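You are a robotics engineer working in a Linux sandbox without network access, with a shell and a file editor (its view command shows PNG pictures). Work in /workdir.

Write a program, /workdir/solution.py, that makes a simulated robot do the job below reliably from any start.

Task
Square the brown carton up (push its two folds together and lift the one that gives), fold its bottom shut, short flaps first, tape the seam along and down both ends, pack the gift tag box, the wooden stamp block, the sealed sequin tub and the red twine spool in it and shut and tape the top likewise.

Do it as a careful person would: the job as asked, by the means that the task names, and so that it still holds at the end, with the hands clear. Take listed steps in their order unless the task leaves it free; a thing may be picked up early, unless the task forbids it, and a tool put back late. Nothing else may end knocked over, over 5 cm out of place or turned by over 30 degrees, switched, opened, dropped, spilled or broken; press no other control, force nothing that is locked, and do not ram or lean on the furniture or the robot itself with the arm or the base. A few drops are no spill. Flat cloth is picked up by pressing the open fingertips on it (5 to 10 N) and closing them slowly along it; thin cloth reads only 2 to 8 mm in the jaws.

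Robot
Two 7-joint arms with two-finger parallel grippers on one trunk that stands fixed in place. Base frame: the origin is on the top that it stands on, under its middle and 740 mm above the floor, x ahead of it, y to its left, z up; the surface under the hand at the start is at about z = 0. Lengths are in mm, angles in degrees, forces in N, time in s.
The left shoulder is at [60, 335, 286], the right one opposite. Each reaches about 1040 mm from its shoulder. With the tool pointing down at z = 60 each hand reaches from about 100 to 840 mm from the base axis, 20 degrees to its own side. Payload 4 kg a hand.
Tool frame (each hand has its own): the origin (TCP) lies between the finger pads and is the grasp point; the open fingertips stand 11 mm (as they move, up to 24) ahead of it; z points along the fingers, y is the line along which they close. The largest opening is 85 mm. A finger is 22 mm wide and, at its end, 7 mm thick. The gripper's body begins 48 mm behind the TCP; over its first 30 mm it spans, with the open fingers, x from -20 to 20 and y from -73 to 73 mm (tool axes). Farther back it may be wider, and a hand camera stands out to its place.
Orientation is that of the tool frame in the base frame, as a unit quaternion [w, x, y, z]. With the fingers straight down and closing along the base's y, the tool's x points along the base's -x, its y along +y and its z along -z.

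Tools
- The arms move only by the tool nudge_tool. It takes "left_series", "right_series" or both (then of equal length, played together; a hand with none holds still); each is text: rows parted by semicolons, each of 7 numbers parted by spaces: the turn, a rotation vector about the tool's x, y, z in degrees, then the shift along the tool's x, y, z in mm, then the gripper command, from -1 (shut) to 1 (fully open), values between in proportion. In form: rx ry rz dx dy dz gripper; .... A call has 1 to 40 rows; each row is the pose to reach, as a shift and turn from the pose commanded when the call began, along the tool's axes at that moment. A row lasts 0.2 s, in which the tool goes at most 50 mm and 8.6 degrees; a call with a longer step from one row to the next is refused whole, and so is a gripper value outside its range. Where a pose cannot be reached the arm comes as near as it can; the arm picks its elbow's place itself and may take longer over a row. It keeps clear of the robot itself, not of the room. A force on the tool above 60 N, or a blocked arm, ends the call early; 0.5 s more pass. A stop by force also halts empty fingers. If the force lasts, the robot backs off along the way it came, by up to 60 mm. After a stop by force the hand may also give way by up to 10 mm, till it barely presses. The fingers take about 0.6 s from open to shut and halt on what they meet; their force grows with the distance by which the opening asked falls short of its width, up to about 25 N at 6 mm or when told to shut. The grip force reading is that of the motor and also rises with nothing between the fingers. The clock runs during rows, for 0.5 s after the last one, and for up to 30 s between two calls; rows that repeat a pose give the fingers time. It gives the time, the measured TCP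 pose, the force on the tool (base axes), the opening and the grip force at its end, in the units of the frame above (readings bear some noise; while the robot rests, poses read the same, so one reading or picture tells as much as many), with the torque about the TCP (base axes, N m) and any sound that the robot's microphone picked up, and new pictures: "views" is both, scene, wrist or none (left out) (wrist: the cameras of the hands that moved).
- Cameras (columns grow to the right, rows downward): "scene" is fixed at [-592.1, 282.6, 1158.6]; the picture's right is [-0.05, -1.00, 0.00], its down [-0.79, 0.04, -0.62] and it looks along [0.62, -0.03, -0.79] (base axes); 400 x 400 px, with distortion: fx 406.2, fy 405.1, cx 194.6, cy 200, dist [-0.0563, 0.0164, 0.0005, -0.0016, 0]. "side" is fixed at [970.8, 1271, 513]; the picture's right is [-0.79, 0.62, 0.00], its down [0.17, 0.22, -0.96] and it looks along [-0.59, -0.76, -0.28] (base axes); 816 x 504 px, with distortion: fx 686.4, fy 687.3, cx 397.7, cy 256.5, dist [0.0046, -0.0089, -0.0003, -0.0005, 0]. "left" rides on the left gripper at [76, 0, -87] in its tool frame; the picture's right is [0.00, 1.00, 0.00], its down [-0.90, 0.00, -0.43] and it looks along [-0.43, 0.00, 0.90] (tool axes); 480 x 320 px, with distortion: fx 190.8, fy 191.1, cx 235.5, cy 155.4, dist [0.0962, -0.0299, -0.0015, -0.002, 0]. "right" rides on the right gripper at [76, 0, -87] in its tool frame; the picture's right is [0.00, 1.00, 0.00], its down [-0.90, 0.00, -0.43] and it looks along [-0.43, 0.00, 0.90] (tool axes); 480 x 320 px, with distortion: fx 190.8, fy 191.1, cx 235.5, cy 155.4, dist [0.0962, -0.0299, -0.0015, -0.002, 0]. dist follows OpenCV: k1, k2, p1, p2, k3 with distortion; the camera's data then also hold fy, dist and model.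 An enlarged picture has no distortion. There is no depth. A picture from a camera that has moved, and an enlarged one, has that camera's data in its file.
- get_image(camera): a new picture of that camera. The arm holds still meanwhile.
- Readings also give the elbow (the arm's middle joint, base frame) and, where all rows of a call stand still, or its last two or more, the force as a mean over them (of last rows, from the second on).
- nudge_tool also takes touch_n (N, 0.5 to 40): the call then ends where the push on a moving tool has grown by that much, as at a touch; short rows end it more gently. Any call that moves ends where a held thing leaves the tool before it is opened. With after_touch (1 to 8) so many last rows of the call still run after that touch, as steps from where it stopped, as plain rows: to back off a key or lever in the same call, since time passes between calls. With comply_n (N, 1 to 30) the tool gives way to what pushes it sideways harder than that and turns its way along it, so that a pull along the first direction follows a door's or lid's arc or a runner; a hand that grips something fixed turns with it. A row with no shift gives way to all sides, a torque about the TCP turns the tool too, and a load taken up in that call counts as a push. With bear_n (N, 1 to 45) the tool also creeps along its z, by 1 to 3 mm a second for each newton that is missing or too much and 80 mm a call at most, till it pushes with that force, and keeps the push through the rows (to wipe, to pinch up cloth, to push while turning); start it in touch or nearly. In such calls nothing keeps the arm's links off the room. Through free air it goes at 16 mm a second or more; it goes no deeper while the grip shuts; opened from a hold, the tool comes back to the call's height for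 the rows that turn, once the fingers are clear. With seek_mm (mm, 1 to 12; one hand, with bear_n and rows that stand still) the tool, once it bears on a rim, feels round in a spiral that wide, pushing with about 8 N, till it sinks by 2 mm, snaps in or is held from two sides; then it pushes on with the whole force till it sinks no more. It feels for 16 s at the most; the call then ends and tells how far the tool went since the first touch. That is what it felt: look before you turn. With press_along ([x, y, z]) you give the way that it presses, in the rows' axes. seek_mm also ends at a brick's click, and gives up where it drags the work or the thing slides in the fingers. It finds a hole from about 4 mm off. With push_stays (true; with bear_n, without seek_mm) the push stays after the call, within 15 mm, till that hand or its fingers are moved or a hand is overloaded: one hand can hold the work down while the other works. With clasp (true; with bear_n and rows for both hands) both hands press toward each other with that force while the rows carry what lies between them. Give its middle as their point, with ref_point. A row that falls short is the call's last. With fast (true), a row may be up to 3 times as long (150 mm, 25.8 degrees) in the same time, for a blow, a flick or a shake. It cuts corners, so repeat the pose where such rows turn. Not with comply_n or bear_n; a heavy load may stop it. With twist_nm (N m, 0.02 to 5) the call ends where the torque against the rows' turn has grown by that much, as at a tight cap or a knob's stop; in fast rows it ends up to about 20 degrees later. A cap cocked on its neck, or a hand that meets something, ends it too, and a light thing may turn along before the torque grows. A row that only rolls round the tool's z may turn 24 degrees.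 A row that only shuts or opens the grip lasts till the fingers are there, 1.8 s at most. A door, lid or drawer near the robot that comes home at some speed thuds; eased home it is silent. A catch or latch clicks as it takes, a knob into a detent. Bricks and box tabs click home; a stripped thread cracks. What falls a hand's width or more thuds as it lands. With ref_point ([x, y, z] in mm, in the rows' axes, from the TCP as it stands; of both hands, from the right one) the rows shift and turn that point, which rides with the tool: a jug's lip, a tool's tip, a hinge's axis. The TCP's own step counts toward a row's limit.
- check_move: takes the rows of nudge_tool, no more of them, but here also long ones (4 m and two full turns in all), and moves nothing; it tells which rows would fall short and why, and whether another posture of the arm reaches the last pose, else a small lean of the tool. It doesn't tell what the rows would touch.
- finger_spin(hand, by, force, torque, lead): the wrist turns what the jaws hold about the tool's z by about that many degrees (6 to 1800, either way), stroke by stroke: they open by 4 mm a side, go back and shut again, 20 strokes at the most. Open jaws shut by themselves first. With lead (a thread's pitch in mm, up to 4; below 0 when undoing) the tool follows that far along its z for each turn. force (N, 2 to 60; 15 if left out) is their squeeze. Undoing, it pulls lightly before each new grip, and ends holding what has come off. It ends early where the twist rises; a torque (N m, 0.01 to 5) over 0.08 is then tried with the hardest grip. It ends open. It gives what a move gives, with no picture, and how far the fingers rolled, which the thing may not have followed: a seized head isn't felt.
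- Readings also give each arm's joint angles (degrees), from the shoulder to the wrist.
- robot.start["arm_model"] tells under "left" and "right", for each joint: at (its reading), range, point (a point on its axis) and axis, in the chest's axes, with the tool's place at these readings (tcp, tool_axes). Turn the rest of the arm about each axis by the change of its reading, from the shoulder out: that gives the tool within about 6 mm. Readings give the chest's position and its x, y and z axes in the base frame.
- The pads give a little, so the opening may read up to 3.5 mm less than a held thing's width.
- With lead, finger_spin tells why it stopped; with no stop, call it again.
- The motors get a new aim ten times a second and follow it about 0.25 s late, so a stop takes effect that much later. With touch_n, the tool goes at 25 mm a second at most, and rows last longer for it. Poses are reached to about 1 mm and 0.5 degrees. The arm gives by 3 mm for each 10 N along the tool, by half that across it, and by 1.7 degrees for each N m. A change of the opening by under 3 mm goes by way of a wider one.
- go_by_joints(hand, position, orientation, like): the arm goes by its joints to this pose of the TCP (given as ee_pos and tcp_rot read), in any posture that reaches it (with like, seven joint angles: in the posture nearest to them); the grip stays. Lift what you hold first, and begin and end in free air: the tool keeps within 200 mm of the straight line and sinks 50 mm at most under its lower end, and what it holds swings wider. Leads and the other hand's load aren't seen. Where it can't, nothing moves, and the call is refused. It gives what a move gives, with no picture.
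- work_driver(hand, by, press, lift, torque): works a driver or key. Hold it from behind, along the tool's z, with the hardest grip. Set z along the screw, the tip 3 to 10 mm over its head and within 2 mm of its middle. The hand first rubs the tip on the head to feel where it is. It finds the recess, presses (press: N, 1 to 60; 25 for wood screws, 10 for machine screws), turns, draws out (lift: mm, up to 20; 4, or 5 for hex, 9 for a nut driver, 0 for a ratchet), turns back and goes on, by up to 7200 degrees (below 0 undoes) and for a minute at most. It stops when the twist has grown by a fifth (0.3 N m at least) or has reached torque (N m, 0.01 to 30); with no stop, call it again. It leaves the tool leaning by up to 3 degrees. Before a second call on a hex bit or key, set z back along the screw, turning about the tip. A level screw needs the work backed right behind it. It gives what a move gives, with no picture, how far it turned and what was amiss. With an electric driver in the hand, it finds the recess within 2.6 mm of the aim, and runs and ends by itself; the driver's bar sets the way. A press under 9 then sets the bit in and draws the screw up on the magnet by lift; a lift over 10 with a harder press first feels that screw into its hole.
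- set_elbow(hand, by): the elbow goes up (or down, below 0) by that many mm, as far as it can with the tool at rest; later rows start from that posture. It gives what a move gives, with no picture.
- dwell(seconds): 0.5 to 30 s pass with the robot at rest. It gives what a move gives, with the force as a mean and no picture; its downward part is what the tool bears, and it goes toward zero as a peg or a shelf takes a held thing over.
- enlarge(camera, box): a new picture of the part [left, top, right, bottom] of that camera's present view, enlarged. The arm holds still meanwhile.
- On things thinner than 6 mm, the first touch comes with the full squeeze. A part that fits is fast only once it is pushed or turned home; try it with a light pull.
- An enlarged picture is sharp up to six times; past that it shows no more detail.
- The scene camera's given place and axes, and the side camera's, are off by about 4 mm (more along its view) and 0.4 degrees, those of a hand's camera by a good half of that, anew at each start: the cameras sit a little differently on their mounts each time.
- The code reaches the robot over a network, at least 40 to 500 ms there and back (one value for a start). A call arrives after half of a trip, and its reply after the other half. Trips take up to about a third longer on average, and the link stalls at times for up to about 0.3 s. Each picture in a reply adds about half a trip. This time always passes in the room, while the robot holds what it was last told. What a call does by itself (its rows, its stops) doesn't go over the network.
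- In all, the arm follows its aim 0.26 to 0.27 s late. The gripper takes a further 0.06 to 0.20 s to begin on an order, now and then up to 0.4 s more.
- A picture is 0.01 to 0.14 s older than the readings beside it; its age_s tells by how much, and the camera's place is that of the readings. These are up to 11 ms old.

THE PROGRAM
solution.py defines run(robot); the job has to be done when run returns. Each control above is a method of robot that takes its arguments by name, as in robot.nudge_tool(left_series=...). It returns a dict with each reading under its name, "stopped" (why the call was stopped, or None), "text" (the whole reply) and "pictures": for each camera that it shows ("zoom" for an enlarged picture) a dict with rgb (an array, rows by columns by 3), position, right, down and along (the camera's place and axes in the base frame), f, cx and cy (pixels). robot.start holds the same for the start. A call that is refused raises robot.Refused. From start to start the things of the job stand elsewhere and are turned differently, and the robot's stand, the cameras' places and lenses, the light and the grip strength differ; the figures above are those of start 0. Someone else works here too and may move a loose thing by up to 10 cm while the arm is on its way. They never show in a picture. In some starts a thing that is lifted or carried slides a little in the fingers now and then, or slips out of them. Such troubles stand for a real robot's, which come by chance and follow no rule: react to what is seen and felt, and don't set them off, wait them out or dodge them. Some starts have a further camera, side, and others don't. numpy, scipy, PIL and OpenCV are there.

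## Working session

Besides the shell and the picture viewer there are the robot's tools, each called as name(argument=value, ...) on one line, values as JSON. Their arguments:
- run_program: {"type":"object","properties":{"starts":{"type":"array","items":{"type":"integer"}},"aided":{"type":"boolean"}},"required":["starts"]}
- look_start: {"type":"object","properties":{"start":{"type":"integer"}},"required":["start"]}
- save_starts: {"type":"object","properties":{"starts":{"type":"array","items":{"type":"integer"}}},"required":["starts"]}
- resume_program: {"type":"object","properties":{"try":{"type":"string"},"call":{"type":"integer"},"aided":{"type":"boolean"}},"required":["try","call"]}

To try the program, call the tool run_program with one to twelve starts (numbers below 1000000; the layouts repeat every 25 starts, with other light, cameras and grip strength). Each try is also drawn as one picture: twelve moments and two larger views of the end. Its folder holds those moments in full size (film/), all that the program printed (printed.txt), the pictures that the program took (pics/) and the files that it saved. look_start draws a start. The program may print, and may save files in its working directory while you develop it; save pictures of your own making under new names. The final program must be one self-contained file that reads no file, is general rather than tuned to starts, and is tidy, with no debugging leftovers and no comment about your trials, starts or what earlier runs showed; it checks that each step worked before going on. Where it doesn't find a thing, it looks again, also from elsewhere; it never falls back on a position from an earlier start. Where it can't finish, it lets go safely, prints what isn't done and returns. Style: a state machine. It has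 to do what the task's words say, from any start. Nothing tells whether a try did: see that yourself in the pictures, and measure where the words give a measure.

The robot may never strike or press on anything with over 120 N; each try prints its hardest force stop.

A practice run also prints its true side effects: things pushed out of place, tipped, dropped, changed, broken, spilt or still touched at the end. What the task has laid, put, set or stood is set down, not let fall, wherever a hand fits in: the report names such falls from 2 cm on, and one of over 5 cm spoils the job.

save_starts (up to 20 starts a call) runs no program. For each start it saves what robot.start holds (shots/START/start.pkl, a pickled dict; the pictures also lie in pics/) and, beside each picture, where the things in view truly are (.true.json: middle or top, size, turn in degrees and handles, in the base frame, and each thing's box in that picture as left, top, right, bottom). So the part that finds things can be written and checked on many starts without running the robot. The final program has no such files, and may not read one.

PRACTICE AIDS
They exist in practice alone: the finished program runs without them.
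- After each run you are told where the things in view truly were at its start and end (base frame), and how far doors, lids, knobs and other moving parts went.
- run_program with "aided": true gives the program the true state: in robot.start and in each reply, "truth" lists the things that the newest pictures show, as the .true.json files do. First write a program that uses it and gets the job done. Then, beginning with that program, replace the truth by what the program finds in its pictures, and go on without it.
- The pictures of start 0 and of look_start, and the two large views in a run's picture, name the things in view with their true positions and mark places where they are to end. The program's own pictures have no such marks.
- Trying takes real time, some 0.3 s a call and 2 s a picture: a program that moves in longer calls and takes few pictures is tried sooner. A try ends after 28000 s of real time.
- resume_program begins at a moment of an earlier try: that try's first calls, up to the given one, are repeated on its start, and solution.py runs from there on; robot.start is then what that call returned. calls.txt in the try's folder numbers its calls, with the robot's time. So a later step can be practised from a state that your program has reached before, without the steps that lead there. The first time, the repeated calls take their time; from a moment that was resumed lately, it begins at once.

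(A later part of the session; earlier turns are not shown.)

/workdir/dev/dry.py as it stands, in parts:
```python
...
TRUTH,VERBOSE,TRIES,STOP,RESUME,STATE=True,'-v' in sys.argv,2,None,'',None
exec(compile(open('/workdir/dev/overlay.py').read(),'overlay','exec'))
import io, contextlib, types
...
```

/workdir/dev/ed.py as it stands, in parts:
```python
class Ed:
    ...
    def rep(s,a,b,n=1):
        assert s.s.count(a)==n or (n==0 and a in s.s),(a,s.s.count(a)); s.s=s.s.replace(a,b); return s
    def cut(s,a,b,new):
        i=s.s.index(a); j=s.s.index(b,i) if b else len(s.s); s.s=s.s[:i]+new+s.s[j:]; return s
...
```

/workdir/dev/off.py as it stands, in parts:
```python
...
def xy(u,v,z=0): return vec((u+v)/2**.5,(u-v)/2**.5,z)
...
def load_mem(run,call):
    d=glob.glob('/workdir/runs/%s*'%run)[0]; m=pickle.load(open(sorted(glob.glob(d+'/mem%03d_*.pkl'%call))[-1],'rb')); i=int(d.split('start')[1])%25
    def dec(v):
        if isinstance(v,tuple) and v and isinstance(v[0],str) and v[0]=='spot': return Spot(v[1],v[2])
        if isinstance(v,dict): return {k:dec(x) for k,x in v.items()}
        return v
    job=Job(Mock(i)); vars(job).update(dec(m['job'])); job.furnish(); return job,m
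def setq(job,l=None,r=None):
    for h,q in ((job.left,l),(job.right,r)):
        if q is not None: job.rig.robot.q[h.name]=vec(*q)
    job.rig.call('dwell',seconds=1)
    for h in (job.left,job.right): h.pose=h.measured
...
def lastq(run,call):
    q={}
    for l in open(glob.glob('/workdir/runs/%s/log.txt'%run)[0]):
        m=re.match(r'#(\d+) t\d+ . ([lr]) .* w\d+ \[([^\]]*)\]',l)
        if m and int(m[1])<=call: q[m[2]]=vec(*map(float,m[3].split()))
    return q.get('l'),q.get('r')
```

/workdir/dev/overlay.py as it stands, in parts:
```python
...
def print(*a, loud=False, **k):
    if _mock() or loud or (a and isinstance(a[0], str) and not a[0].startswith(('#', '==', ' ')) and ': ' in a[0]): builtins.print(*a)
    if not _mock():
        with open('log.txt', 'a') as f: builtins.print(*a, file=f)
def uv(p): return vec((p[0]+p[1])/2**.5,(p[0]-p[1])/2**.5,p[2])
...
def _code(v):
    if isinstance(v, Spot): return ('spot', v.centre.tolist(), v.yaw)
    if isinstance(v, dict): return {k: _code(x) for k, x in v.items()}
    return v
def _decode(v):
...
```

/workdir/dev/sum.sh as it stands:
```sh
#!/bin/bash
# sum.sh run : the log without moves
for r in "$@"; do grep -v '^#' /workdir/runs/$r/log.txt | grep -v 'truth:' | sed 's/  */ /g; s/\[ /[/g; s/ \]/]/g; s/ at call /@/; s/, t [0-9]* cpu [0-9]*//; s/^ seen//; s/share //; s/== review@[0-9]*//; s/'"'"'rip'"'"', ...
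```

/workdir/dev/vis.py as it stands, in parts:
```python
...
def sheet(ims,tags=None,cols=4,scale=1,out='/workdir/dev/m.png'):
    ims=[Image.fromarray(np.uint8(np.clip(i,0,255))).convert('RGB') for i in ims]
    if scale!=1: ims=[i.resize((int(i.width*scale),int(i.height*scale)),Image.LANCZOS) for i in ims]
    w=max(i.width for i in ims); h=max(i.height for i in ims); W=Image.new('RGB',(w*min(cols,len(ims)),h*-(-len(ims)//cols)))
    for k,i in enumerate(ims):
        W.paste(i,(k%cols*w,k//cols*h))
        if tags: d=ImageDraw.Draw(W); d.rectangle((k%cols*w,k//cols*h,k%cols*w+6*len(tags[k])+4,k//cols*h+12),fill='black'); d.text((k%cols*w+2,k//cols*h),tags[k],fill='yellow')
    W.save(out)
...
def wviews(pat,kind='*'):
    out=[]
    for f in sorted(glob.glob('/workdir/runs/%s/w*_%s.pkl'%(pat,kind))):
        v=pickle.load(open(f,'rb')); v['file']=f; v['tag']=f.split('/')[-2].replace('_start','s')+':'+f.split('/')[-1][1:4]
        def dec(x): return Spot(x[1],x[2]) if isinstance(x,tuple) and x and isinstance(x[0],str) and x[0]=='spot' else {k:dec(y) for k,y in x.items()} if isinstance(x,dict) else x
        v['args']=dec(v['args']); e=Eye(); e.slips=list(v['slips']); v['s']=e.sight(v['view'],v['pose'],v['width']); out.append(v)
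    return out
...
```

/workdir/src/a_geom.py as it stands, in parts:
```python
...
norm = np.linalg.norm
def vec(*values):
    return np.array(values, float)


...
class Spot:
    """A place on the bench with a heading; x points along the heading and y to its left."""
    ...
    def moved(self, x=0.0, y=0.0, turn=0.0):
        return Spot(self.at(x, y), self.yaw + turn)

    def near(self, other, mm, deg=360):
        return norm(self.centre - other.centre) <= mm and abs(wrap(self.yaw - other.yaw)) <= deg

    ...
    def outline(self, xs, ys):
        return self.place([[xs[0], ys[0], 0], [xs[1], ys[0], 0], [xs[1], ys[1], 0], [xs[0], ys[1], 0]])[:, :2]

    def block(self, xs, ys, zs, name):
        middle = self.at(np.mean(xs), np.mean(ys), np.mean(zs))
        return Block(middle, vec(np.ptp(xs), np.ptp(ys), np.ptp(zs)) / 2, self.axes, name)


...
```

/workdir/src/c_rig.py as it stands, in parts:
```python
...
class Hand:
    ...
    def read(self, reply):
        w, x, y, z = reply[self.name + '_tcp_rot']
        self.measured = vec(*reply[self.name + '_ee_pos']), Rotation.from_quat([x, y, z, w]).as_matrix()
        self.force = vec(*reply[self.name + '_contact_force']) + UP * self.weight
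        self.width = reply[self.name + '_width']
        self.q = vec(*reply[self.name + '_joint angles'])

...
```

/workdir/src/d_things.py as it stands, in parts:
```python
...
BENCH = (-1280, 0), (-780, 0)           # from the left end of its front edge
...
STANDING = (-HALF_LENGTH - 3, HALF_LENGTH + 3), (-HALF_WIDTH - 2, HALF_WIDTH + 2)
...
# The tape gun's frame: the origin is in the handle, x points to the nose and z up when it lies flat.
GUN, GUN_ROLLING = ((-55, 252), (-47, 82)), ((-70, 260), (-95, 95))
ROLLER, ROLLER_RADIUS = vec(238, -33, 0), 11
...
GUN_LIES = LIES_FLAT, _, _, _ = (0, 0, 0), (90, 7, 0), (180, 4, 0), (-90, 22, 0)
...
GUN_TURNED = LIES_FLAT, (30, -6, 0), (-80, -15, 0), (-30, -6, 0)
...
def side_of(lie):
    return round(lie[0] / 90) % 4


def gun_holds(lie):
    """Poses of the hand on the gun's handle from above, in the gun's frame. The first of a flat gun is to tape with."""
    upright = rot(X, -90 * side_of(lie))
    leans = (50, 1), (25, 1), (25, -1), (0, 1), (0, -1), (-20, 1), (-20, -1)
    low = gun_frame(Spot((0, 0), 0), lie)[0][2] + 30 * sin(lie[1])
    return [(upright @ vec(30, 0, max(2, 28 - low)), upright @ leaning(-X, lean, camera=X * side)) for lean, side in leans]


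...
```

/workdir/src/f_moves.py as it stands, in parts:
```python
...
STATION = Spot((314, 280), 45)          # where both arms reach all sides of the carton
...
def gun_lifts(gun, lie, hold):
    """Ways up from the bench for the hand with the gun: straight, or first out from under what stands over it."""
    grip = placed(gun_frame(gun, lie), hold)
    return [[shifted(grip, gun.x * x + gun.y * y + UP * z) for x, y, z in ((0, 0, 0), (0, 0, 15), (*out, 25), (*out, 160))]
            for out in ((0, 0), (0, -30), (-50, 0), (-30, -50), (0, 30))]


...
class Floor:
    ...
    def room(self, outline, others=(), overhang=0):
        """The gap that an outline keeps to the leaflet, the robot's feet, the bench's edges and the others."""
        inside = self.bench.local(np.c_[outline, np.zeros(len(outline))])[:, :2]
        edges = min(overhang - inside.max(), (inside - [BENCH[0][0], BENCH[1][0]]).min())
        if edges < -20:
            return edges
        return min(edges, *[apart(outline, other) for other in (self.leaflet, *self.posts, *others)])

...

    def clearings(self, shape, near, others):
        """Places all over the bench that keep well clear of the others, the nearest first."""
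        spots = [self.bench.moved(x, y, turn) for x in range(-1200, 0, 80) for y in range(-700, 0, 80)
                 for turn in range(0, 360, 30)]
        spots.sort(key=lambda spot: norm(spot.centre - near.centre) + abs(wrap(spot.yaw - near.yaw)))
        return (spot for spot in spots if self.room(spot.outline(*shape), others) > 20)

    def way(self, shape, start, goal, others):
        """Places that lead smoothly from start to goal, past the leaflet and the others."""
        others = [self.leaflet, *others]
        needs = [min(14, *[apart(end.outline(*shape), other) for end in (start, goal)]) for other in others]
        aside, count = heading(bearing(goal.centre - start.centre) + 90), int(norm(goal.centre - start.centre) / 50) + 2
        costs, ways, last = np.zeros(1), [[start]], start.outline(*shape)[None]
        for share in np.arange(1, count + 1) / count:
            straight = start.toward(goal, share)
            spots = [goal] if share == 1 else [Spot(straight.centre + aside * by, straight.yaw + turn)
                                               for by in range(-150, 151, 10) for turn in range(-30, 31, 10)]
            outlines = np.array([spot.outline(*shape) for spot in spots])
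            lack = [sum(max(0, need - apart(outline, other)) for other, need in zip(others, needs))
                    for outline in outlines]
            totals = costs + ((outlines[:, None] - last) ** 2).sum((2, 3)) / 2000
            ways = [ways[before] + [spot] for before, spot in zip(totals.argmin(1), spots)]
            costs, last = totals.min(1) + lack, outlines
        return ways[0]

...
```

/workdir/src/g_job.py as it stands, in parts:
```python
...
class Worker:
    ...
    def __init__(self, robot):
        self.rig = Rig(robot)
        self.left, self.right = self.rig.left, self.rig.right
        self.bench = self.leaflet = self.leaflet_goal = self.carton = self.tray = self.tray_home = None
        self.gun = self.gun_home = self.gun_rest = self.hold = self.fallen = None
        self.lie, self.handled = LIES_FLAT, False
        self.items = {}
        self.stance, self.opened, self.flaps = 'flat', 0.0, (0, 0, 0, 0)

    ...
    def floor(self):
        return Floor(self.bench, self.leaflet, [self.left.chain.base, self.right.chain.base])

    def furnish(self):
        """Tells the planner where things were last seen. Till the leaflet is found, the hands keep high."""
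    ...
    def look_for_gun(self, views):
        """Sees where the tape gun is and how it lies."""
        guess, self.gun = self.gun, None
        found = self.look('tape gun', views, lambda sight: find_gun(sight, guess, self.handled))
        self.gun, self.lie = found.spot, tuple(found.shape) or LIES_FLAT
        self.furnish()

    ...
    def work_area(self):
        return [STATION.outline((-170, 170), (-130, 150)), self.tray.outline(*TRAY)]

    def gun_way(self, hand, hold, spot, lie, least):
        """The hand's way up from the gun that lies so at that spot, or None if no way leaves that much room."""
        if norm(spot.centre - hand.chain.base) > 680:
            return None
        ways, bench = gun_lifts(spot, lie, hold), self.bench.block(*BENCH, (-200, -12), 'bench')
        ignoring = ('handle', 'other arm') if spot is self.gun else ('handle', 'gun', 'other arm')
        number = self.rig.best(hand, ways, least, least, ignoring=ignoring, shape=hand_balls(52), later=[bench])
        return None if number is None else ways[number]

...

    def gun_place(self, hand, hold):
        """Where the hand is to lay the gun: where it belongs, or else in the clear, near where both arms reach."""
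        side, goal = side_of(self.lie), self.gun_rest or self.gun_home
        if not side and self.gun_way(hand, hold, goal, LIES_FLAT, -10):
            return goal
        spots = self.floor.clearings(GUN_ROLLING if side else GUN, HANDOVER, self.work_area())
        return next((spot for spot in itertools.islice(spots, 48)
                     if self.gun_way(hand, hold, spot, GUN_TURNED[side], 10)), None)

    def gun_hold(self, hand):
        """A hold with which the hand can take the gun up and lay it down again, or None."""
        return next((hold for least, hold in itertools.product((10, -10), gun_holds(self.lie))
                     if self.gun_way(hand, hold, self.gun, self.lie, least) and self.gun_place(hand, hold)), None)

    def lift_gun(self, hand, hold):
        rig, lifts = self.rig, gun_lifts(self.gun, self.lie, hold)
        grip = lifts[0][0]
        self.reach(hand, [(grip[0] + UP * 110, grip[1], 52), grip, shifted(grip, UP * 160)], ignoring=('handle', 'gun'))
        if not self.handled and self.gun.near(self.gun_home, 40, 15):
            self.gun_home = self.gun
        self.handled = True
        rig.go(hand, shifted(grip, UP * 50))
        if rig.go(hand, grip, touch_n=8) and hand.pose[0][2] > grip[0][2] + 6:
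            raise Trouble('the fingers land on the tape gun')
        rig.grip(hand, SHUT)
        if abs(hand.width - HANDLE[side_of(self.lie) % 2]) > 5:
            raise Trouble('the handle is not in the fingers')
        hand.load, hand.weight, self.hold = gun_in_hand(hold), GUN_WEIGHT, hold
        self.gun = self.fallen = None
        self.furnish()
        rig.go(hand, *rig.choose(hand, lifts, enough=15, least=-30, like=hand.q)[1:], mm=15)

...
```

View /workdir/dev/m.png

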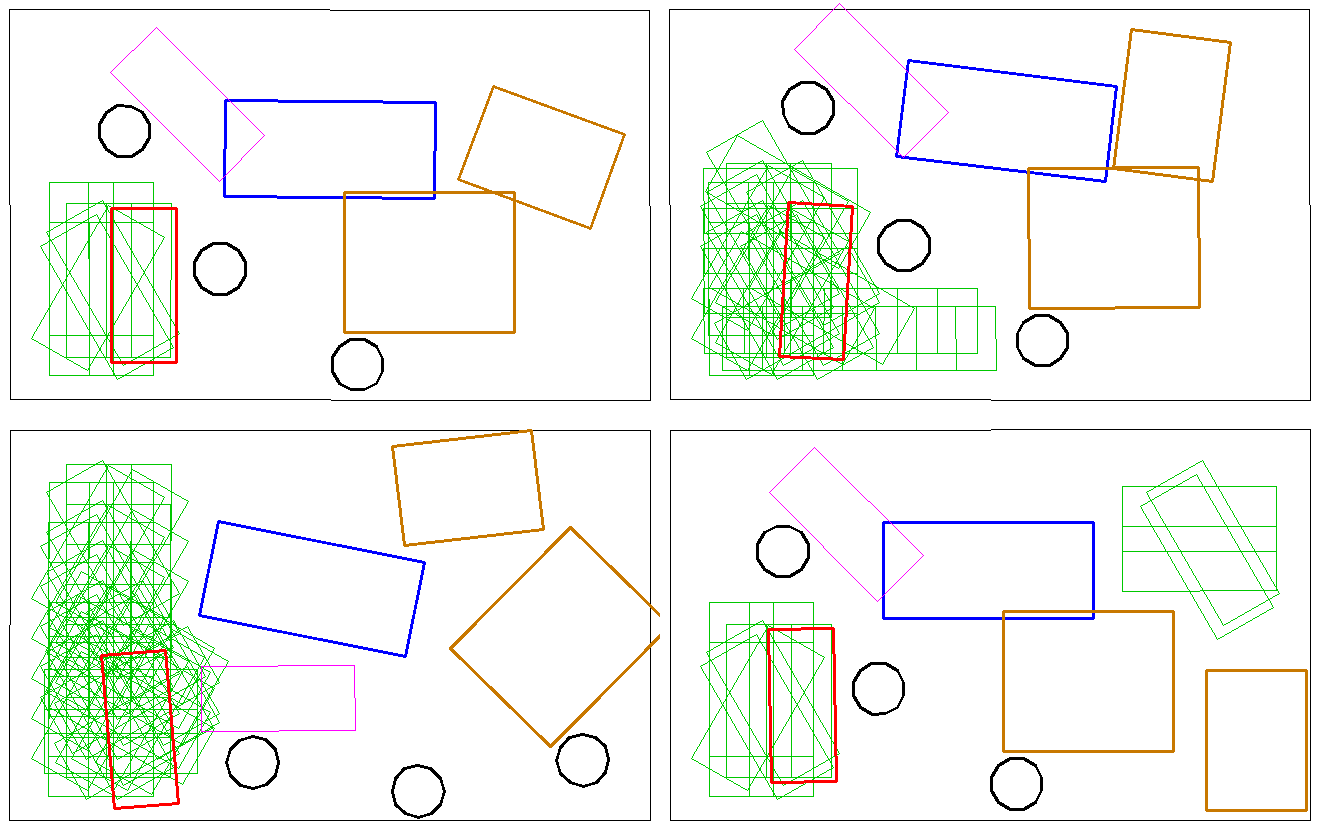

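```bash
cd /workdir && cat > dev/e4.py <<'EOF'
exec(open('/workdir/dev/ed.py').read())
with Ed('src/f_moves.py') as e:
    e.cut("    def clearings(self", "    def way(self, shape", '''    def clearings(self, shape, near, others):
        """A spread of places on the bench that keep clear of the others, the nearest first."""
        spots, kept = [self.bench.moved(x, y, turn) for x in range(-1240, 0, 40) for y in range(-740, 0, 40)
                       for turn in range(0, 360, 30)], []
        for spot in sorted(spots, key=lambda spot: norm(spot.centre - near.centre)):
            if self.room(spot.outline(*shape), others) > 12 and not any(spot.near(other, 70, 10) for other in kept):
                kept.append(spot)
                if len(kept) == 60:
                    break
        return kept

''')
with Ed('src/d_things.py') as e:
    e.rep("((-70, 260), (-95, 95))", "((-62, 255), (-80, 80))")
with Ed('src/g_job.py') as e:
    e.cut("    def gun_place(self", "    def lift_gun(", '''    def gun_place(self, hand, hold):
        """Where the hand is to lay the gun: where it belongs, or else in the clear as near to there as it can."""
        side, goal = side_of(self.lie), self.gun_rest or self.gun_home
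        if not side and self.gun_way(hand, hold, goal, LIES_FLAT, -10):
            return goal
        self.clearings = self.clearings or self.floor.clearings(GUN_ROLLING, goal, self.work_area())
        return next((spot for spot in self.clearings if self.gun_way(hand, hold, spot, GUN_TURNED[side], 10)), None)

    def gun_hold(self, hand):
        """A hold with which the hand can take the gun up and lay it down again, or None."""
        return next((hold for least, hold in itertools.product((10, -10), gun_holds(self.lie))
                     if self.gun_way(hand, hold, self.gun, self.lie, least) and self.gun_place(hand, hold)), None)

''')
    e.rep("self.lie, self.handled = LIES_FLAT, False", "self.lie, self.handled, self.clearings = LIES_FLAT, False, None")
    e.rep("self.gun, self.lie = found.spot, tuple(found.shape) or LIES_FLAT", "self.gun, self.lie, self.clearings = found.spot, tuple(found.shape) or LIES_FLAT, None")
    e.rep("""        ways, bench = gun_lifts(spot, lie, hold), self.bench.block(*BENCH, (-200, -12), 'bench')
""", """        ways = gun_lifts(spot, lie, hold)[:1 if least > 0 else None]
        bench = self.bench.block(*BENCH, (-200, -12), 'bench')
""")
with Ed('dev/overlay.py') as e:
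    e.rep("""    if isinstance(v, dict): return {k: _code(x) for k, x in v.items()}
""", """    if isinstance(v, dict): return {k: _code(x) for k, x in v.items() if k != 'clearings'}
    if isinstance(v, list) and v and isinstance(v[0], Spot): return None
""")
EOF
python3 dev/e4.py; cat > /tmp/o.py <<'EOF'
exec(open('/workdir/dev/off.py').read())
run,call=sys.argv[1],int(sys.argv[2])
job,m=load_mem(run,call); job.gun_home=job.gun; job.gun_rest=None; setq(job,*lastq(run,call))
rng=np.random.default_rng(1); t=time.time(); print(len(job.floor.clearings(GUN_ROLLING,job.gun,job.work_area())),time.time()-t)
k=0
while k<12:
    side=k%4; s=Spot(xy(rng.uniform(-250,250),rng.uniform(-200,150)),rng.uniform(0,360))
    if job.floor.room(s.outline(*GUN),[STATION.outline(*STANDING)],overhang=40)<0: continue
    k+=1; job.gun=s; job.lie=GUN_LIES[side]; job.furnish(); t=time.time(); out=[]
    for h in (job.left,job.right):
        hold=job.gun_hold(h)
        if hold:
            n=[i for i,x in enumerate(gun_holds(job.lie)) if np.allclose(x[1],hold[1])][0]; p=job.gun_place(h,hold); out.append((h.name,n,uv(p.centre)[:2].round().tolist(),round(p.yaw)))
        else: out.append((h.name,'picks',[i for i,x in enumerate(gun_holds(job.lie)) if job.gun_way(h,x,job.gun,job.lie,-10)]))
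        out.append('%.0fs'%(time.time()-t))
    print(side,uv(job.gun.centre)[:2],round(job.gun.yaw),out,flush=True)
EOF
export OMP_NUM_THREADS=1; (timeout 500 python3 /tmp/o.py 071_start117 130 > /tmp/a.txt &) ; c=$(ls runs/071_start113/mem*_take_gun.pkl | head -1 | sed 's/.*mem0*\([0-9]*\)_.*/\1/'); timeout 500 python3 /tmp/o.py 071_start113 $c; sleep 3; cat /tmp/a.txt
```

```text
60 1.608790397644043
0 [-148.3 -108.2] 270 [('left', 0, [-168.0, -132.0], -46), '0s', ('right', 1, [-168.0, -132.0], -46), '0s']
1 [   8.  -159.4] 224 [('left', 4, [-178.0, -162.0], 45), '2s', ('right', 2, [-297.0, -2.0], 375), '4s']
2 [-154.3 -171.5] 308 [('left', 0, [-178.0, -122.0], 285), '0s', ('right', 'picks', [1, 2, 3, 4, 5, 6]), '10s']
3 [-113.  -197.5] 232 [('left', 3, [-138.0, -122.0], 225), '0s', ('right', 3, [-137.0, 38.0], 225), '2s']
0 [-197.    21.6] 137 [('left', 1, [-168.0, -132.0], -46), '0s', ('right', 6, [-168.0, -132.0], -46), '0s']
1 [-213.4 -109.8] 275 [('left', 0, [-218.0, -82.0], 345), '0s', ('right', 0, [-98.0, -162.0], 45), '1s']
2 [-92.9 -90.4] 208 [('left', 5, [-138.0, -122.0], 225), '1s', ('right', 'picks', [5, 6]), '4s']
3 [-156.1  -62.6] 83 [('left', 1, [-178.0, -122.0], 285), '0s', ('right', 3, [-137.0, 38.0], 225), '2s']
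0 [  35.3 -144.5] 343 [('left', 0, [-168.0, -132.0], -46), '0s', ('right', 0, [-168.0, -132.0], -46), '0s']
1 [-105.8 -165.8] 267 [('left', 0, [-218.0, -82.0], 345), '0s', ('right', 1, [-297.0, -2.0], 375), '1s']
2 [ -57.2 -193.1] 29 [('left', 0, [-178.0, -122.0], 285), '0s', ('right', 'picks', [0, 1, 2, 3, 4, 5, 6]), '9s']
3 [-141.8  -54.9] 167 [('left', 3, [-138.0, -122.0], 225), '1s', ('right', 3, [-137.0, 38.0], 225), '3s']
43 1.4006695747375488
0 [-148.3 -108.2] 270 [('left', 0, [-169.0, -132.0], -45), '0s', ('right', 1, [-169.0, -132.0], -45), '0s']
1 [   8.  -159.4] 224 [('left', 4, [-180.0, -162.0], 45), '2s', ('right', 2, [-300.0, -2.0], 375), '3s']
2 [-154.3 -171.5] 308 [('left', 0, [-180.0, -122.0], 285), '0s', ('right', 'picks', [1, 2, 3, 4, 5, 6]), '10s']
3 [-113.  -197.5] 232 [('left', 3, [-140.0, -122.0], 225), '0s', ('right', 3, [-140.0, 38.0], 225), '1s']
0 [-197.    21.6] 137 [('left', 1, [-169.0, -132.0], -45), '0s', ('right', 6, [-169.0, -132.0], -45), '0s']
1 [-213.4 -109.8] 275 [('left', 0, [-220.0, -82.0], 345), '0s', ('right', 0, [-100.0, -162.0], 45), '1s']
2 [-92.9 -90.4] 208 [('left', 5, [-140.0, -122.0], 225), '1s', ('right', 'picks', [5, 6]), '4s']
3 [-156.1  -62.6] 83 [('left', 1, [-180.0, -122.0], 285), '1s', ('right', 3, [-140.0, 38.0], 225), '2s']
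0 [  35.3 -144.5] 343 [('left', 0, [-169.0, -132.0], -45), '0s', ('right', 0, [-169.0, -132.0], -45), '0s']
1 [-105.8 -165.8] 267 [('left', 0, [-220.0, -82.0], 345), '0s', ('right', 1, [-300.0, -2.0], 375), '1s']
2 [ -57.2 -193.1] 29 [('left', 0, [-180.0, -122.0], 285), '0s', ('right', 'picks', [0, 1, 2, 3, 4, 5, 6]), '9s']
3 [-141.8  -54.9] 167 [('left', 3, [-140.0, -122.0], 225), '1s', ('right', 3, [-140.0, 38.0], 225), '3s']
```

```bash
cd /workdir && ls runs/071_start117 | grep mem | tail -14 | tr '\n' ' '; echo; ls runs/071_start122 | grep mem | tail -14| tr '\n' ' '; echo; ls runs/070_start122 | grep mem | tail -8| tr '\n' ' '; python3 dev/build.py tries=4 from=071_start117:374 stop=stow
```

```text
mem330_fold_long.pkl mem357_review.pkl mem360_take_gun.pkl mem369_hold_seam.pkl mem373_recover.pkl mem381_review.pkl mem386_seek_gun.pkl mem447_recover.pkl mem450_review.pkl mem452_seek_gun.pkl mem525_recover.pkl mem528_review.pkl mem530_seek_gun.pkl mem583_recover.pkl 
mem512_take_gun.pkl mem522_recover.pkl mem529_review.pkl mem531_seek_gun.pkl mem544_review.pkl mem546_take_gun.pkl mem554_hold_seam.pkl mem567_recover.pkl mem570_review.pkl mem573_seek_gun.pkl mem639_recover.pkl mem645_review.pkl mem647_seek_gun.pkl mem724_recover.pkl 
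mem007_review.pkl mem007_shift_leaflet.pkl mem024_review.pkl mem024_seek_gun.pkl mem030_clear_tray.pkl mem030_review.pkl mem042_clear_tray.pkl mem044_place_flat.pkl Traceback (most recent call last):
  File "/workdir/dev/build.py", line 9, in <module>
    run, call = A['from'].split(':'); d = glob.glob('runs/%s*' % run)[0]; m = sorted(glob.glob('%s/mem%03d_*.pkl' % (d, int(call))), key=os.path.getmtime)[-1]
                                                                              ~~~~~~~~~~~~~~~~~~~~~~~~~~~~~~~~~~~~~~~~~~~~~~~~~~~~~~~~~~~~~~~~~~~~~~~~~~~~^^^^
IndexError: list index out of range
```

```bash
cd /workdir && python3 dev/build.py tries=4 from=071_start117:373 stop=make_way
```

```text
runs/071_start117/mem373_recover.pkl
```

resume_program(try="071_start117", call=373, aided=true)

```text
start 117: the program ran to its end; ended at 1759 s after 201 calls; force stops 1, the hardest at 60 N; side effects: order tray was pushed out of place; picture: runs/072_start117/film.png
truly, at the start (base frame, mm): brown carton middle [113.0, 198.0, 2.0], turned -135.0 degrees; gift tag box middle [449.0, 581.0, 20.0], turned -22.0 degrees; brown carton inside top [82.0, 230.0, 79.0], turned -135.0 degrees; wooden stamp block middle [336.0, 446.0, 16.0], turned -29.0 degrees; sealed sequin tub middle [423.0, 412.0, 29.0], turned -25.0 degrees; red twine spool middle [422.0, 500.0, 34.0], turned 155.0 degrees; carton leaflet middle [325.0, -14.0, 133.0], turned -135.0 degrees; order tray middle [411.0, 500.0, 5.0], turned -25.0 degrees
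truly, at the end (base frame, mm): brown carton middle [376.0, 219.0, 52.0], turned -139.0 degrees; gift tag box middle [358.0, 306.0, 23.0], turned 41.0 degrees; brown carton inside top [325.0, 277.0, 8.0], turned -139.0 degrees; wooden stamp block middle [367.0, 310.0, 51.0], turned -139.0 degrees; sealed sequin tub middle [262.0, 219.0, 32.0], turned -19.0 degrees; red twine spool middle [299.0, 255.0, 37.0], turned 161.0 degrees; teal tape gun middle [-172.0, -159.0, 77.0], turned -66.0 degrees; carton leaflet middle [325.0, -14.0, 133.0], turned -135.0 degrees
truly, parts that move: brown carton left top flap turns from 90 (shut) to 0 (open) degrees: 0 at the start, 0 to 112 on the way, 88.8 at the end; brown carton left wall turns from 90 (shut) to 0 (open) degrees: 2 at the start, 2 to 135.1 on the way, 87.5 at the end; brown carton front top flap turns from 90 (shut) to 0 (open) degrees: 0 at the start, 0 to 90.3 on the way, 53 at the end; brown carton left bottom flap turns from 90 (shut) to 0 (open) degrees: 0 at the start, 0 to 129.7 on the way, 89.7 at the end; brown carton back top flap turns from 90 (shut) to 0 (open) degrees: 0 at the start, -4 to 90.3 on the way, 52.2 at the end; brown carton back wall turns from 90 (shut) to 0 (open) degrees: 178 at the start, 45 to 178 on the way, 92.5 at the end; brown carton front bottom flap turns from 90 (shut) to 0 (open) degrees: 0 at the start, 0 to 90.3 on the way, 90 at the end; brown carton back bottom flap turns from 90 (shut) to 0 (open) degrees: 0 at the start, 0 to 90.3 on the way, 90 at the end
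put_gun_down: stopped in row 5 (left hand): the force on the tool passed its limit at 60 N (the readings are from after the stop)
put_gun_down: cannot find the tape gun
bring_gun: the handle is not in the fingers
== over at call 574, t 1759 recover MB 560 cpu 623
```

```bash
cd /workdir && W=420 dev/sum.sh 072_start117; grep -n "" runs/072_start117/log.txt | sed -n 20,110p | sed 's/  */ /g' | cut -c1-190
```

```text
recover@373  leaflet [219.1 238.3] yaw 45.1 0.90 n 259 err [-0.8 1.4 0.1]   carton upright [420. 32.6] yaw 40.8 [78.7 78.9 54.7 52.6] 0.86 n 179 err [-2.9 1.1 -0.2] 
seek_gun@382  tape gun [-155.3 -174.8] yaw -103.5 [179.5 3.3 1.1] 0.85 n 70 err [4.2 0.6 0.5]   carton upright [420.5 32.7] yaw 40.9 [79.5 78.8 53.4 53.4] 0.86 n 179 err [-2.4 1.1 -0.1] 
bring_gun@389  tape gun [-149.6 -175.1] yaw 75.8 0.89 n 50 err [-0.9 3.3 179.8] 
put_gun_down@403  in hand [-41.6 -0. 20.5] [-133.6 -16.9 35.4] planned [-28. 0. -10.9] [54.9 -17. 26.7] put_gun_down: stopped in row 5 (left hand): the force on the tool passed its limit at 60 N (the readings are from after the stop) 
recover@407  leaflet [222.6 239.7] yaw 45.4 0.84 n 177   
put_gun_down@430  in hand [12.5 -0.3 42.9] [6.4 -17.6 135.9] planned [-28. 0. -10.9] [54.9 -17. 26.7]  tape gun [-172.1 -111.4] yaw 137.2 [182.4 4. 0.2] 1.02 n 48 err [-1. 1.7 0.2]   carton upright [424.3 36.6] yaw 41.0 [79.1 78.7 53.6 55.9] 0.85 n 175 err [1.6 -2.5 0.] 
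bring_gun@444  tape gun [-173.9 -112.2] yaw 137.4 [178.2 6.1 0.9] 0.81 n 79 err [-0.1 3.5 0.4] 
put_gun_down@453  in hand [-21.2 -0.1 -18.9] [35.6 17.7 55.4] planned [-22. 0. -20.7] [35.7 17. 49.7] put_gun_down: cannot find the tape gun 
recover@509  leaflet [219.4 238.1] yaw 45.1 0.89 n 254 err [-0.5 1.6 0.1]   carton upright [420.5 32.7] yaw 40.9 [78.7 78.3 53.7 54.1] 0.86 n 178 err [-2.4 1.1 -0.1] 
seek_gun@517  tape gun [-359.7 -27.9] yaw 39.3 0.52 n 40 err [125.3 -138.7 96.3]   carton upright [422.5 32.1] yaw 41.1 [77.7 76.6 54.5 52.3] 0.86 n 184 err [-0.5 1.9 0.1] 
take_gun@549 
bring_gun@549  tape gun [-191.1 -179.9] yaw -55.2 [88.2 7.8 -0.4] 0.60 n 52 err [-58.4 -5.4 1.8] bring_gun: the handle is not in the fingers 
recover@573 
over@574, t 1759 recover MB 560 cpu 623 

20:#388 t980 n l [420.5 34.6 392.4] F [ 0.4 -0.1 -0.3] w85 [ -79 -20 -61 95 -18 95 -118] 
21: seen carton upright [420.5 32.7] yaw 40.9 [79.5 78.8 53.4 53.4] share 0.86 n 179 err [-2.4 1.1 -0.1]
22: truth: carton [421, 111, 52] yaw -139 tilt 90, back B=90, back T=52.2, front B=90, front T=53, left T=88.8, left wall=87.5, right T=88.7
23:== bring_gun at call 389, t 980 cpu 27
24:#390 t986 n r [-189.9 -452.1 328.3] F [-1.1 0.1 -0.9] w85 [ -36 -40 -150 57 -32 59 70] 
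25:#391 t987 g r [-191.5 -452.7 328.3] F [0.4 0.4 0.4] w85 [ -38 -39 -154 57 -29 58 68] 
26:#392 t993 n l [ 65.8 -201.9 186.2] F [-0.4 -0.1 -0.2] w85 [ 19 -18 -80 134 -33 62 -59] 
27:#393 t995 g l [ 63.8 -200.3 188.2] F [ 0.6 -0.3 0.3] w85 [ 11 -1 -102 134 -18 52 -83] 
28:#394 t999 n l [-155.4 -176.1 222.5] F [ 1.1 -0.9 1. ] w85 [ 34 -35 -99 136 28 -4 -72] 
29: seen tape gun [-149.6 -175.1] yaw 75.8 share 0.89 n 50 err [ -0.9 3.3 179.8]
30:#396 t1010 n r [-263.8 -461.1 398.2] F [ 0.1 0.2 -0.3] w85 [ -28 -38 -148 50 -26 61 68] 
31:#397 t1011 g r [-263.9 -461.2 398. ] F [-1.1 -0.3 -0.2] w85 [ -28 -38 -149 50 -25 61 68] 
32:#398 t1017 n l [-123.9 -189.9 140.8] F [-0.1 0.6 0.1] w52 [ -21 -56 -112 86 -45 98 -162] 
33:#399 t1018 g l [-123.5 -190.1 140.8] F [-0.2 -0.4 -0.4] w52 [ -18 -61 -104 87 -50 103 -157] 
34:#400 t1019 n l [-124.4 -190.1 80.5] F [0.1 0.8 0.1] w52 [ -19 -67 -106 89 -55 98 -155] 
35:#401 t1022 n l [-123.7 -190.3 30.9] F [0.3 0.3 0.1] w52 [ -20 -71 -110 90 -59 94 -154] 
36:#402 t1023 n l [-123.2 -191. 31.3] F [ 0.4 -1.4 -0.4] w22 [ -19 -71 -109 90 -59 94 -154] 
37:#403 t1026 n l [-122.8 -189.6 191. ] F [-0.4 -0.8 0.2] w22 [ -18 -57 -101 84 -47 108 -159] 
38:== put_gun_down at call 403, t 1026 cpu 41
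39: in hand [-41.6 -0. 20.5] [-133.6 -16.9 35.4] planned [-28. 0. -10.9] [ 54.9 -17. 26.7]
40:#405 t1032 n l [-272.7 -166.9 203.8] F [10.7 -2.2 19.6] w37 [ -4 -54 -97 88 -55 70 -130] 
41:#406 t1034 g l [-272.4 -164.8 201.5] F [ 7.3 2.5 14.1] w37 [ -5 -74 -70 89 -78 94 -119] 
42:#407 t1035 n l [-303.4 -144.3 205.5] F [0.5 0.6 6.1] w34 [ -4 -77 -68 86 -78 88 -105] stopped in row 5 (left hand): the force on the tool passed its limit at 60 N (the readings are from a
43:put_gun_down: stopped in row 5 (left hand): the force on the tool passed its limit at 60 N (the readings are from after the stop)
44:== recover at call 407, t 1035 cpu 44
45: truth: carton [421, 111, 52] yaw -139 tilt 90
46:#409 t1067 n l [ -88.7 -354.6 308.4] F [-0.8 -0.5 0.2] w22 [ 35 -63 -54 101 -57 100 -98] 
47:#410 t1069 g l [ -86.8 -356.7 301. ] F [-0.2 0.1 -0.2] w22 [ 41 -58 -60 102 -52 89 -104] 
48:#411 t1103 n l [ 358. -769.7 291.7] F [-0.8 0.1 0.1] w22 [ 91 -62 -77 66 -63 95 -104] 
49:#412 t1105 g l [ 357.6 -771. 295.4] F [-0.2 0.1 0.5] w22 [ 90 -65 -71 66 -69 100 -102] 
50:#413 t1135 n l [ 358.9 -770.7 295.8] F [0.9 0.4 0.6] w22 [ 90 -65 -71 66 -68 100 -102] 
51:#414 t1151 n r [-276.5 -43. 275.7] F [ 0.1 0.1 -0.8] w85 [ -17 -16 -146 98 -17 84 93] 
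52:#415 t1153 g r [-276.7 -43.9 276.8] F [ 0.1 -0.4 0.1] w85 [ -1 -22 -122 97 -24 88 102] 
53:#416 t1154 n r [-262.1 103.4 268.1] F [-0.6 -0.5 0.2] w85 [ -4 -13 -118 117 -20 91 109] 
54:#417 t1156 g r [-261.8 101.8 266.4] F [-0.6 -0.5 -0.2] w85 [ 3 -18 -107 116 -23 93 115] 
55:#418 t1157 n r [-249.8 130.9 257.8] F [-0.6 0.5 0.3] w85 [ 1 -15 -103 123 -21 90 115] 
56:#419 t1158 n r [-203.1 123.3 266.6] F [-0.4 0.1 0.2] w85 [ -4 -11 -99 121 -18 89 117] 
57:#420 t1159 g r [-204.9 123.9 265.5] F [ 0.6 0.6 -0.5] w85 [ 1 -17 -88 122 -20 92 124] 
58:#421 t1160 n r [-168.1 105.9 280.2] F [0.2 0.1 0.4] w85 [ 0 -15 -88 116 -18 92 124] 
59:#422 t1161 g r [-168. 105.8 280.4] F [-0.8 0.5 -1. ] w85 [ 1 -16 -85 117 -19 92 126] 
60:#423 t1162 n r [-131. 91.7 300.5] F [ 0.1 -0.7 -1.2] w85 [ -1 -15 -84 111 -17 93 128] 
61:#424 t1163 g r [-131.3 92.7 299.6] F [ 0.8 0.3 -0.6] w85 [ -1 -20 -79 112 -19 95 134] 
62:#425 t1164 n r [-59.7 83.3 348.9] F [0.1 0.4 0.2] w85 [ 1 -17 -72 101 -15 95 136] 
63:#426 t1165 n r [-25.2 87.2 376. ] F [ 0.1 -1. 0.2] w85 [ 3 -16 -68 97 -13 95 138] 
64:#427 t1166 g r [-25. 86.4 376.7] F [ 0.8 0.2 -0.9] w85 [ -2 -19 -68 96 -15 96 143] 
65:#428 t1167 n r [ 64.1 131.5 498.6] F [1.1 0. 0.4] w85 [ 1 -18 -54 79 -8 99 151] 
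66:#429 t1168 g r [ 64.1 131.9 498.8] F [ 0.4 -0.6 0.3] w85 [ -3 -20 -54 79 -11 99 154] 
67: seen leaflet [222.6 239.7] yaw 45.4 share 0.84 n 177 
68:== review at call 430, t 1168 cpu 206
69:== put_gun_down at call 430, t 1168 cpu 206
70: in hand [12.5 -0.3 42.9] [ 6.4 -17.6 135.9] planned [-28. 0. -10.9] [ 54.9 -17. 26.7]
71:#432 t1176 n l [-198.1 -101. 188.1] F [ 0.9 -4.3 1. ] w22 [ -2 -57 -96 91 -38 68 -50] 
72:#433 t1178 g l [-198.3 -99.6 191.2] F [ 0.7 -1.1 1.5] w22 [ -1 -68 -82 91 -52 78 -41] 
73:#434 t1180 n l [-171. -98.7 50.6] F [-2.8 0.2 10.1] w22 [ 0 -78 -92 104 -65 64 -37] 
74:#435 t1181 n l [-169.5 -99.3 50.7] F [0.6 0. 4.1] w22 [ 1 -78 -92 104 -64 64 -38] stopped in row 1 (left hand): touch
75:#436 t1182 n l [-168.7 -99. 50.9] F [0.4 0.8 0.5] w53 [ 1 -78 -92 105 -64 64 -37] 
76:#437 t1184 n l [-170.4 -99.3 159.4] F [0.1 0.8 0.2] w53 [ 2 -69 -83 100 -53 73 -38] 
77:#438 t1186 n l [-168.7 -130. 221.5] F [-0.3 -0.6 -0.1] w85 [ 14 -82 -73 94 -41 75 -52] 
78: seen tape gun [-172.1 -111.4] yaw 137.2 [182.4 4. 0.2] share 1.02 n 48 err [-1. 1.7 0.2]
79:== review at call 439, t 1186 cpu 212
80:#440 t1195 n l [160.7 -14.4 386.6] F [-1.3 -0.4 0.1] w85 [ 29 -20 -29 105 -10 90 -7] 
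81:#441 t1197 g l [159.3 -13.1 386.7] F [-0.4 1.1 0.4] w85 [ 3 -27 -39 104 -18 94 10] 
82:#442 t1200 n l [420.6 31.8 393.1] F [ 0.4 -0.4 0.4] w85 [ -6 -6 -15 96 -2 90 36] 
83:#443 t1202 g l [420.4 31.8 393. ] F [ 0.6 -0.4 -0.1] w85 [-23 -7 -29 96 -3 90 39] 
84: seen carton upright [424.3 36.6] yaw 41.0 [79.1 78.7 53.6 55.9] share 0.85 n 175 err [ 1.6 -2.5 0. ]
85: truth: carton [421, 111, 52] yaw -139 tilt 90, back B=90, back T=52.2, front B=90, front T=53, left T=88.8, left wall=87.5, right B=89.7, right T=88.7
86:== bring_gun at call 444, t 1202 cpu 214
87:#445 t1208 n r [ -6. -9.3 499.2] F [-0.1 0. 0.4] w85 [ 4 -27 -48 82 -36 100 136] 
88:#446 t1214 n l [-172.4 -109.3 218.5] F [-0.2 -0.5 0.2] w85 [ 68 63 -70 81 7 76 96] 
89:#447 t1216 g l [-172.6 -111.2 221.4] F [-0.1 0.6 0.5] w85 [ 71 56 -56 81 -5 77 106] 
90: seen tape gun [-173.9 -112.2] yaw 137.4 [178.2 6.1 0.9] share 0.81 n 79 err [-0.1 3.5 0.4]
91:#449 t1234 n l [-174.8 -142. 137.5] F [ 0.6 0.4 -1.3] w52 [ 73 66 -54 85 -4 68 110] 
92:#450 t1235 n l [-174.7 -142. 78.3] F [-0.2 0.4 -0.7] w52 [ 74 72 -52 85 -1 64 112] 
93:#451 t1238 n l [-175.4 -140.6 28.5] F [0.3 0.4 1. ] w52 [ 75 77 -50 83 2 62 115] 
94:#452 t1240 n l [-175.4 -140.8 28.5] F [-0.1 0.4 0.3] w22 [ 75 77 -50 83 2 62 115] 
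95:#453 t1242 n l [-174.6 -141.4 187. ] F [-0.4 -0.6 -0.1] w22 [ 72 61 -56 84 -6 71 108] 
96:== put_gun_down at call 453, t 1242 cpu 234
97: in hand [-21.2 -0.1 -18.9] [35.6 17.7 55.4] planned [-22. 0. -20.7] [35.7 17. 49.7]
98:#455 t1256 n l [ -84.6 -120.5 313.9] F [-0.1 0.2 0.2] w22 [ 20 -55 -92 95 0 75 44] 
99:#456 t1258 n l [-197.1 -98.4 266.9] F [-0.6 -0.1 0.6] w22 [ 9 -87 -91 79 -2 74 18] 
100:#457 t1258 g l [-197.1 -99.1 267.2] F [0.4 0.3 0.7] w22 [ 9 -87 -91 79 -2 74 18] 
101:#458 t1261 n l [-196.7 -99.3 121.8] F [-0.4 0.6 0. ] w22 [ 8 -99 -98 75 -10 75 8] 
102:#459 t1262 n l [-197.4 -99.7 107.4] F [ 0.3 -0.3 1.7] w22 [ 7 -100 -99 74 -10 75 7] stopped in row 1 (left hand): touch
103:#460 t1264 n l [-197.8 -98.9 107.3] F [-1.1 -0.3 0.7] w52 [ 7 -100 -99 74 -10 75 7] 
104:#461 t1267 n l [-210.8 -177.6 225.6] F [ 1.2 -0.5 -1.3] w52 [ 10 -90 -94 67 -4 88 14] 
105:#462 t1270 n l [-179.3 -121.4 220.8] F [-0.1 -0.4 0.6] w85 [ 24 -68 -81 117 -53 39 -18] 
106:#463 t1272 g l [-179. -121.5 221.3] F [-0.4 0.5 0.4] w85 [ 24 -73 -76 117 -59 45 -12] 
107:#465 t1274 n l [-180.6 -122. 300.4] F [ 0.1 -0.8 -0.8] w85 [ 24 -67 -68 111 -50 52 -14] 
108:#467 t1306 n l [-265.9 -370.5 304.2] F [ 0.1 -0.5 0.5] w85 [ 30 -60 -80 83 -48 67 -5] 
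109:#468 t1308 g l [-265.2 -370.8 304.6] F [-0.8 0. -0.2] w85 [ 30 -53 -90 82 -37 62 -12] 
110:#469 t1341 n r [ 76.9 402.8 332.4] F [ 0.4 0.1 -0.7] w85 [-15 -22 -26 122 -10 53 158] 
```

View /workdir/runs/072_start117/film.png

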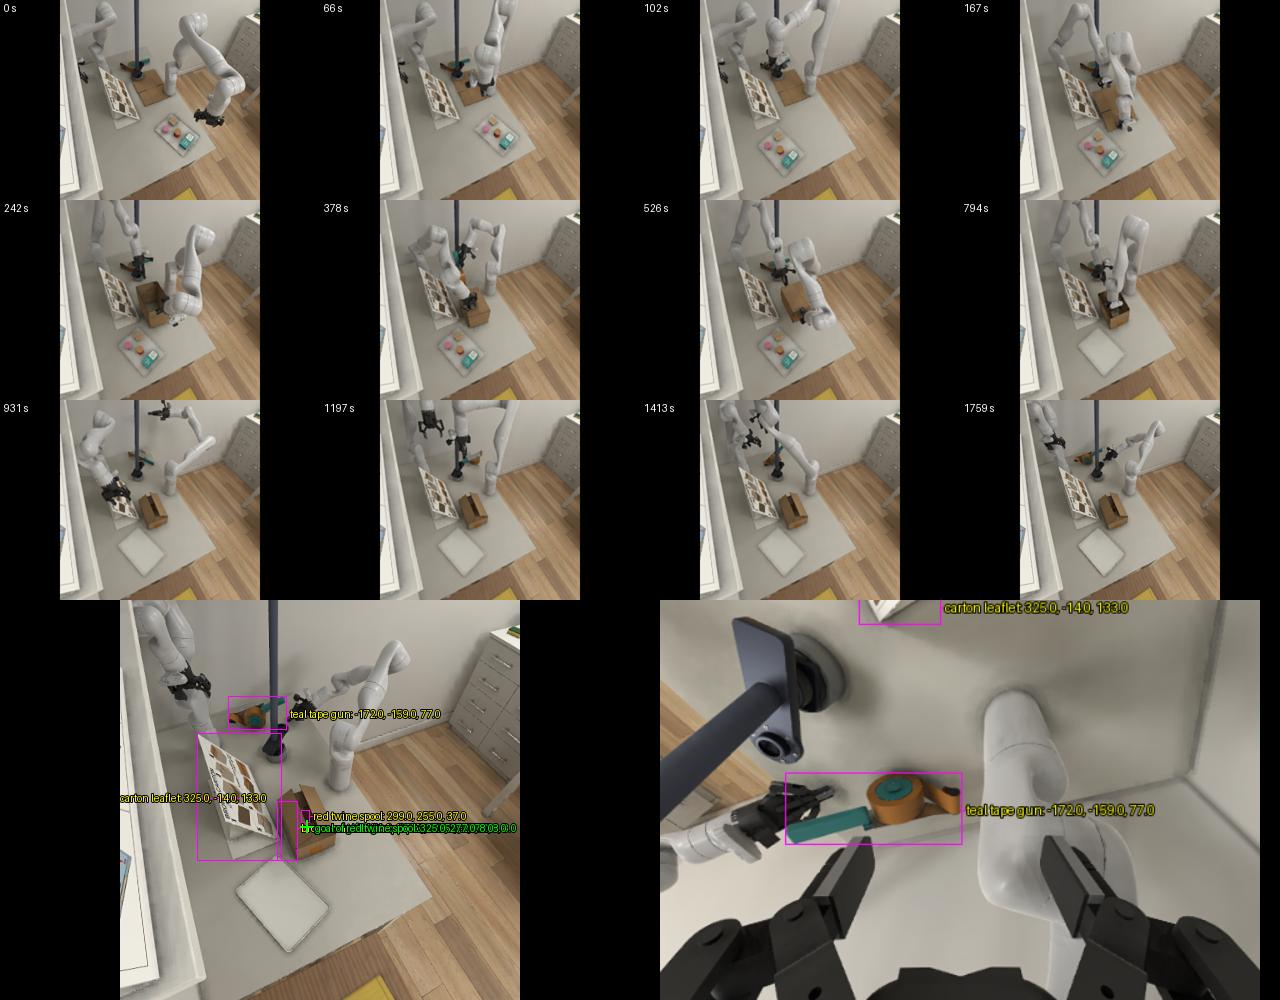

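```bash
cd /workdir && cat > dev/t.py <<'EOF'
exec(open('/workdir/dev/vis.py').read())
V=[v for v in wviews('072_start117') if 'teal tape gun' in v['truth']]
ims=[];tags=[]
for v in V:
    t=v['truth']['teal tape gun']; print(v['tag'],v['kind'],v['hand'],uv(vec(*t['centre'])),uv(vec(*t['handles'][0])) if 'handles' in t else None,t['yaw'],t['tilt'],[k for k in t if k not in('name','centre','yaw','tilt','handles')] if v is V[0] else '')
    ims.append(v['s'].rgb*170); tags.append(v['tag'])
sheet(ims[:20],tags[:20],cols=4,scale=.7)
EOF
python3 dev/t.py
```

```text
072s117:387 seek_gun right [-241.1 -145.    27. ] [-152.  -177.5   21. ] -104.0 176 ['size', 'foot_top_z']
072s117:389 review left [-241.1 -145.    27. ] [-152.  -177.5   21. ] -104.0 176 
072s117:395 bring_gun left [-241.1 -145.    27. ] [-152.  -177.5   21. ] -104.0 176 
072s117:404 put_gun_down left [-222.7 -149.2  103. ] [-147.8 -174.7  155. ] -104.0 146 
072s117:430 recover right [ 339.4 -783.5  161. ] [ 341.5 -771.5  255. ] 165.0 94 
072s117:431 put_gun_down left [ 339.4 -783.5  161. ] [ 341.5 -771.5  255. ] 165.0 94 
072s117:439 put_gun_down left [-156.3 -205.8   27. ] [-170.4 -112.4   21. ] 137.0 176 
072s117:448 bring_gun left [-156.3 -205.8   27. ] [-170.4 -112.4   21. ] 137.0 176 
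072s117:454 put_gun_down left [-159.8 -207.9  186. ] [-173.2 -113.8  180. ] 138.0 176 
072s117:464 put_gun_down left [-209.3  -73.5   87. ] [-198.  -121.6  168. ] -57.0 90 
072s117:466 put_gun_down left [-209.3  -73.5   87. ] [-198.  -121.6  168. ] -57.0 90 
072s117:477 put_gun_down left [-209.3  -73.5   87. ] [-198.  -121.6  168. ] -57.0 90 
072s117:496 put_gun_down right [-209.3  -73.5   87. ] [-198.  -121.6  168. ] -57.0 90 
072s117:502 put_gun_down left [-209.3  -73.5   87. ] [-198.  -121.6  168. ] -57.0 90 
072s117:509 put_gun_down left [-209.3  -73.5   87. ] [-198.  -121.6  168. ] -57.0 90 
072s117:514 recover left [-209.3  -73.5   87. ] [-198.  -121.6  168. ] -57.0 90 
072s117:517 review left [-209.3  -73.5   87. ] [-198.  -121.6  168. ] -57.0 90 
072s117:521 seek_gun left [-209.3  -73.5   87. ] [-198.  -121.6  168. ] -57.0 90 
072s117:540 seek_gun right [-209.3  -73.5   87. ] [-198.  -121.6  168. ] -57.0 90 
072s117:545 seek_gun left [-209.3  -73.5   87. ] [-198.  -121.6  168. ] -57.0 90 
072s117:549 review left [-209.3  -73.5   87. ] [-198.  -121.6  168. ] -57.0 90 
072s117:555 bring_gun left [-209.3  -73.5   87. ] [-198.  -121.6  168. ] -57.0 90 
072s117:563 bring_gun right [-209.3  -73.5   87. ] [-198.  -121.6  168. ] -57.0 90 
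072s117:569 bring_gun left [-209.3  -73.5   87. ] [-198.  -121.6  168. ] -57.0 90 
```

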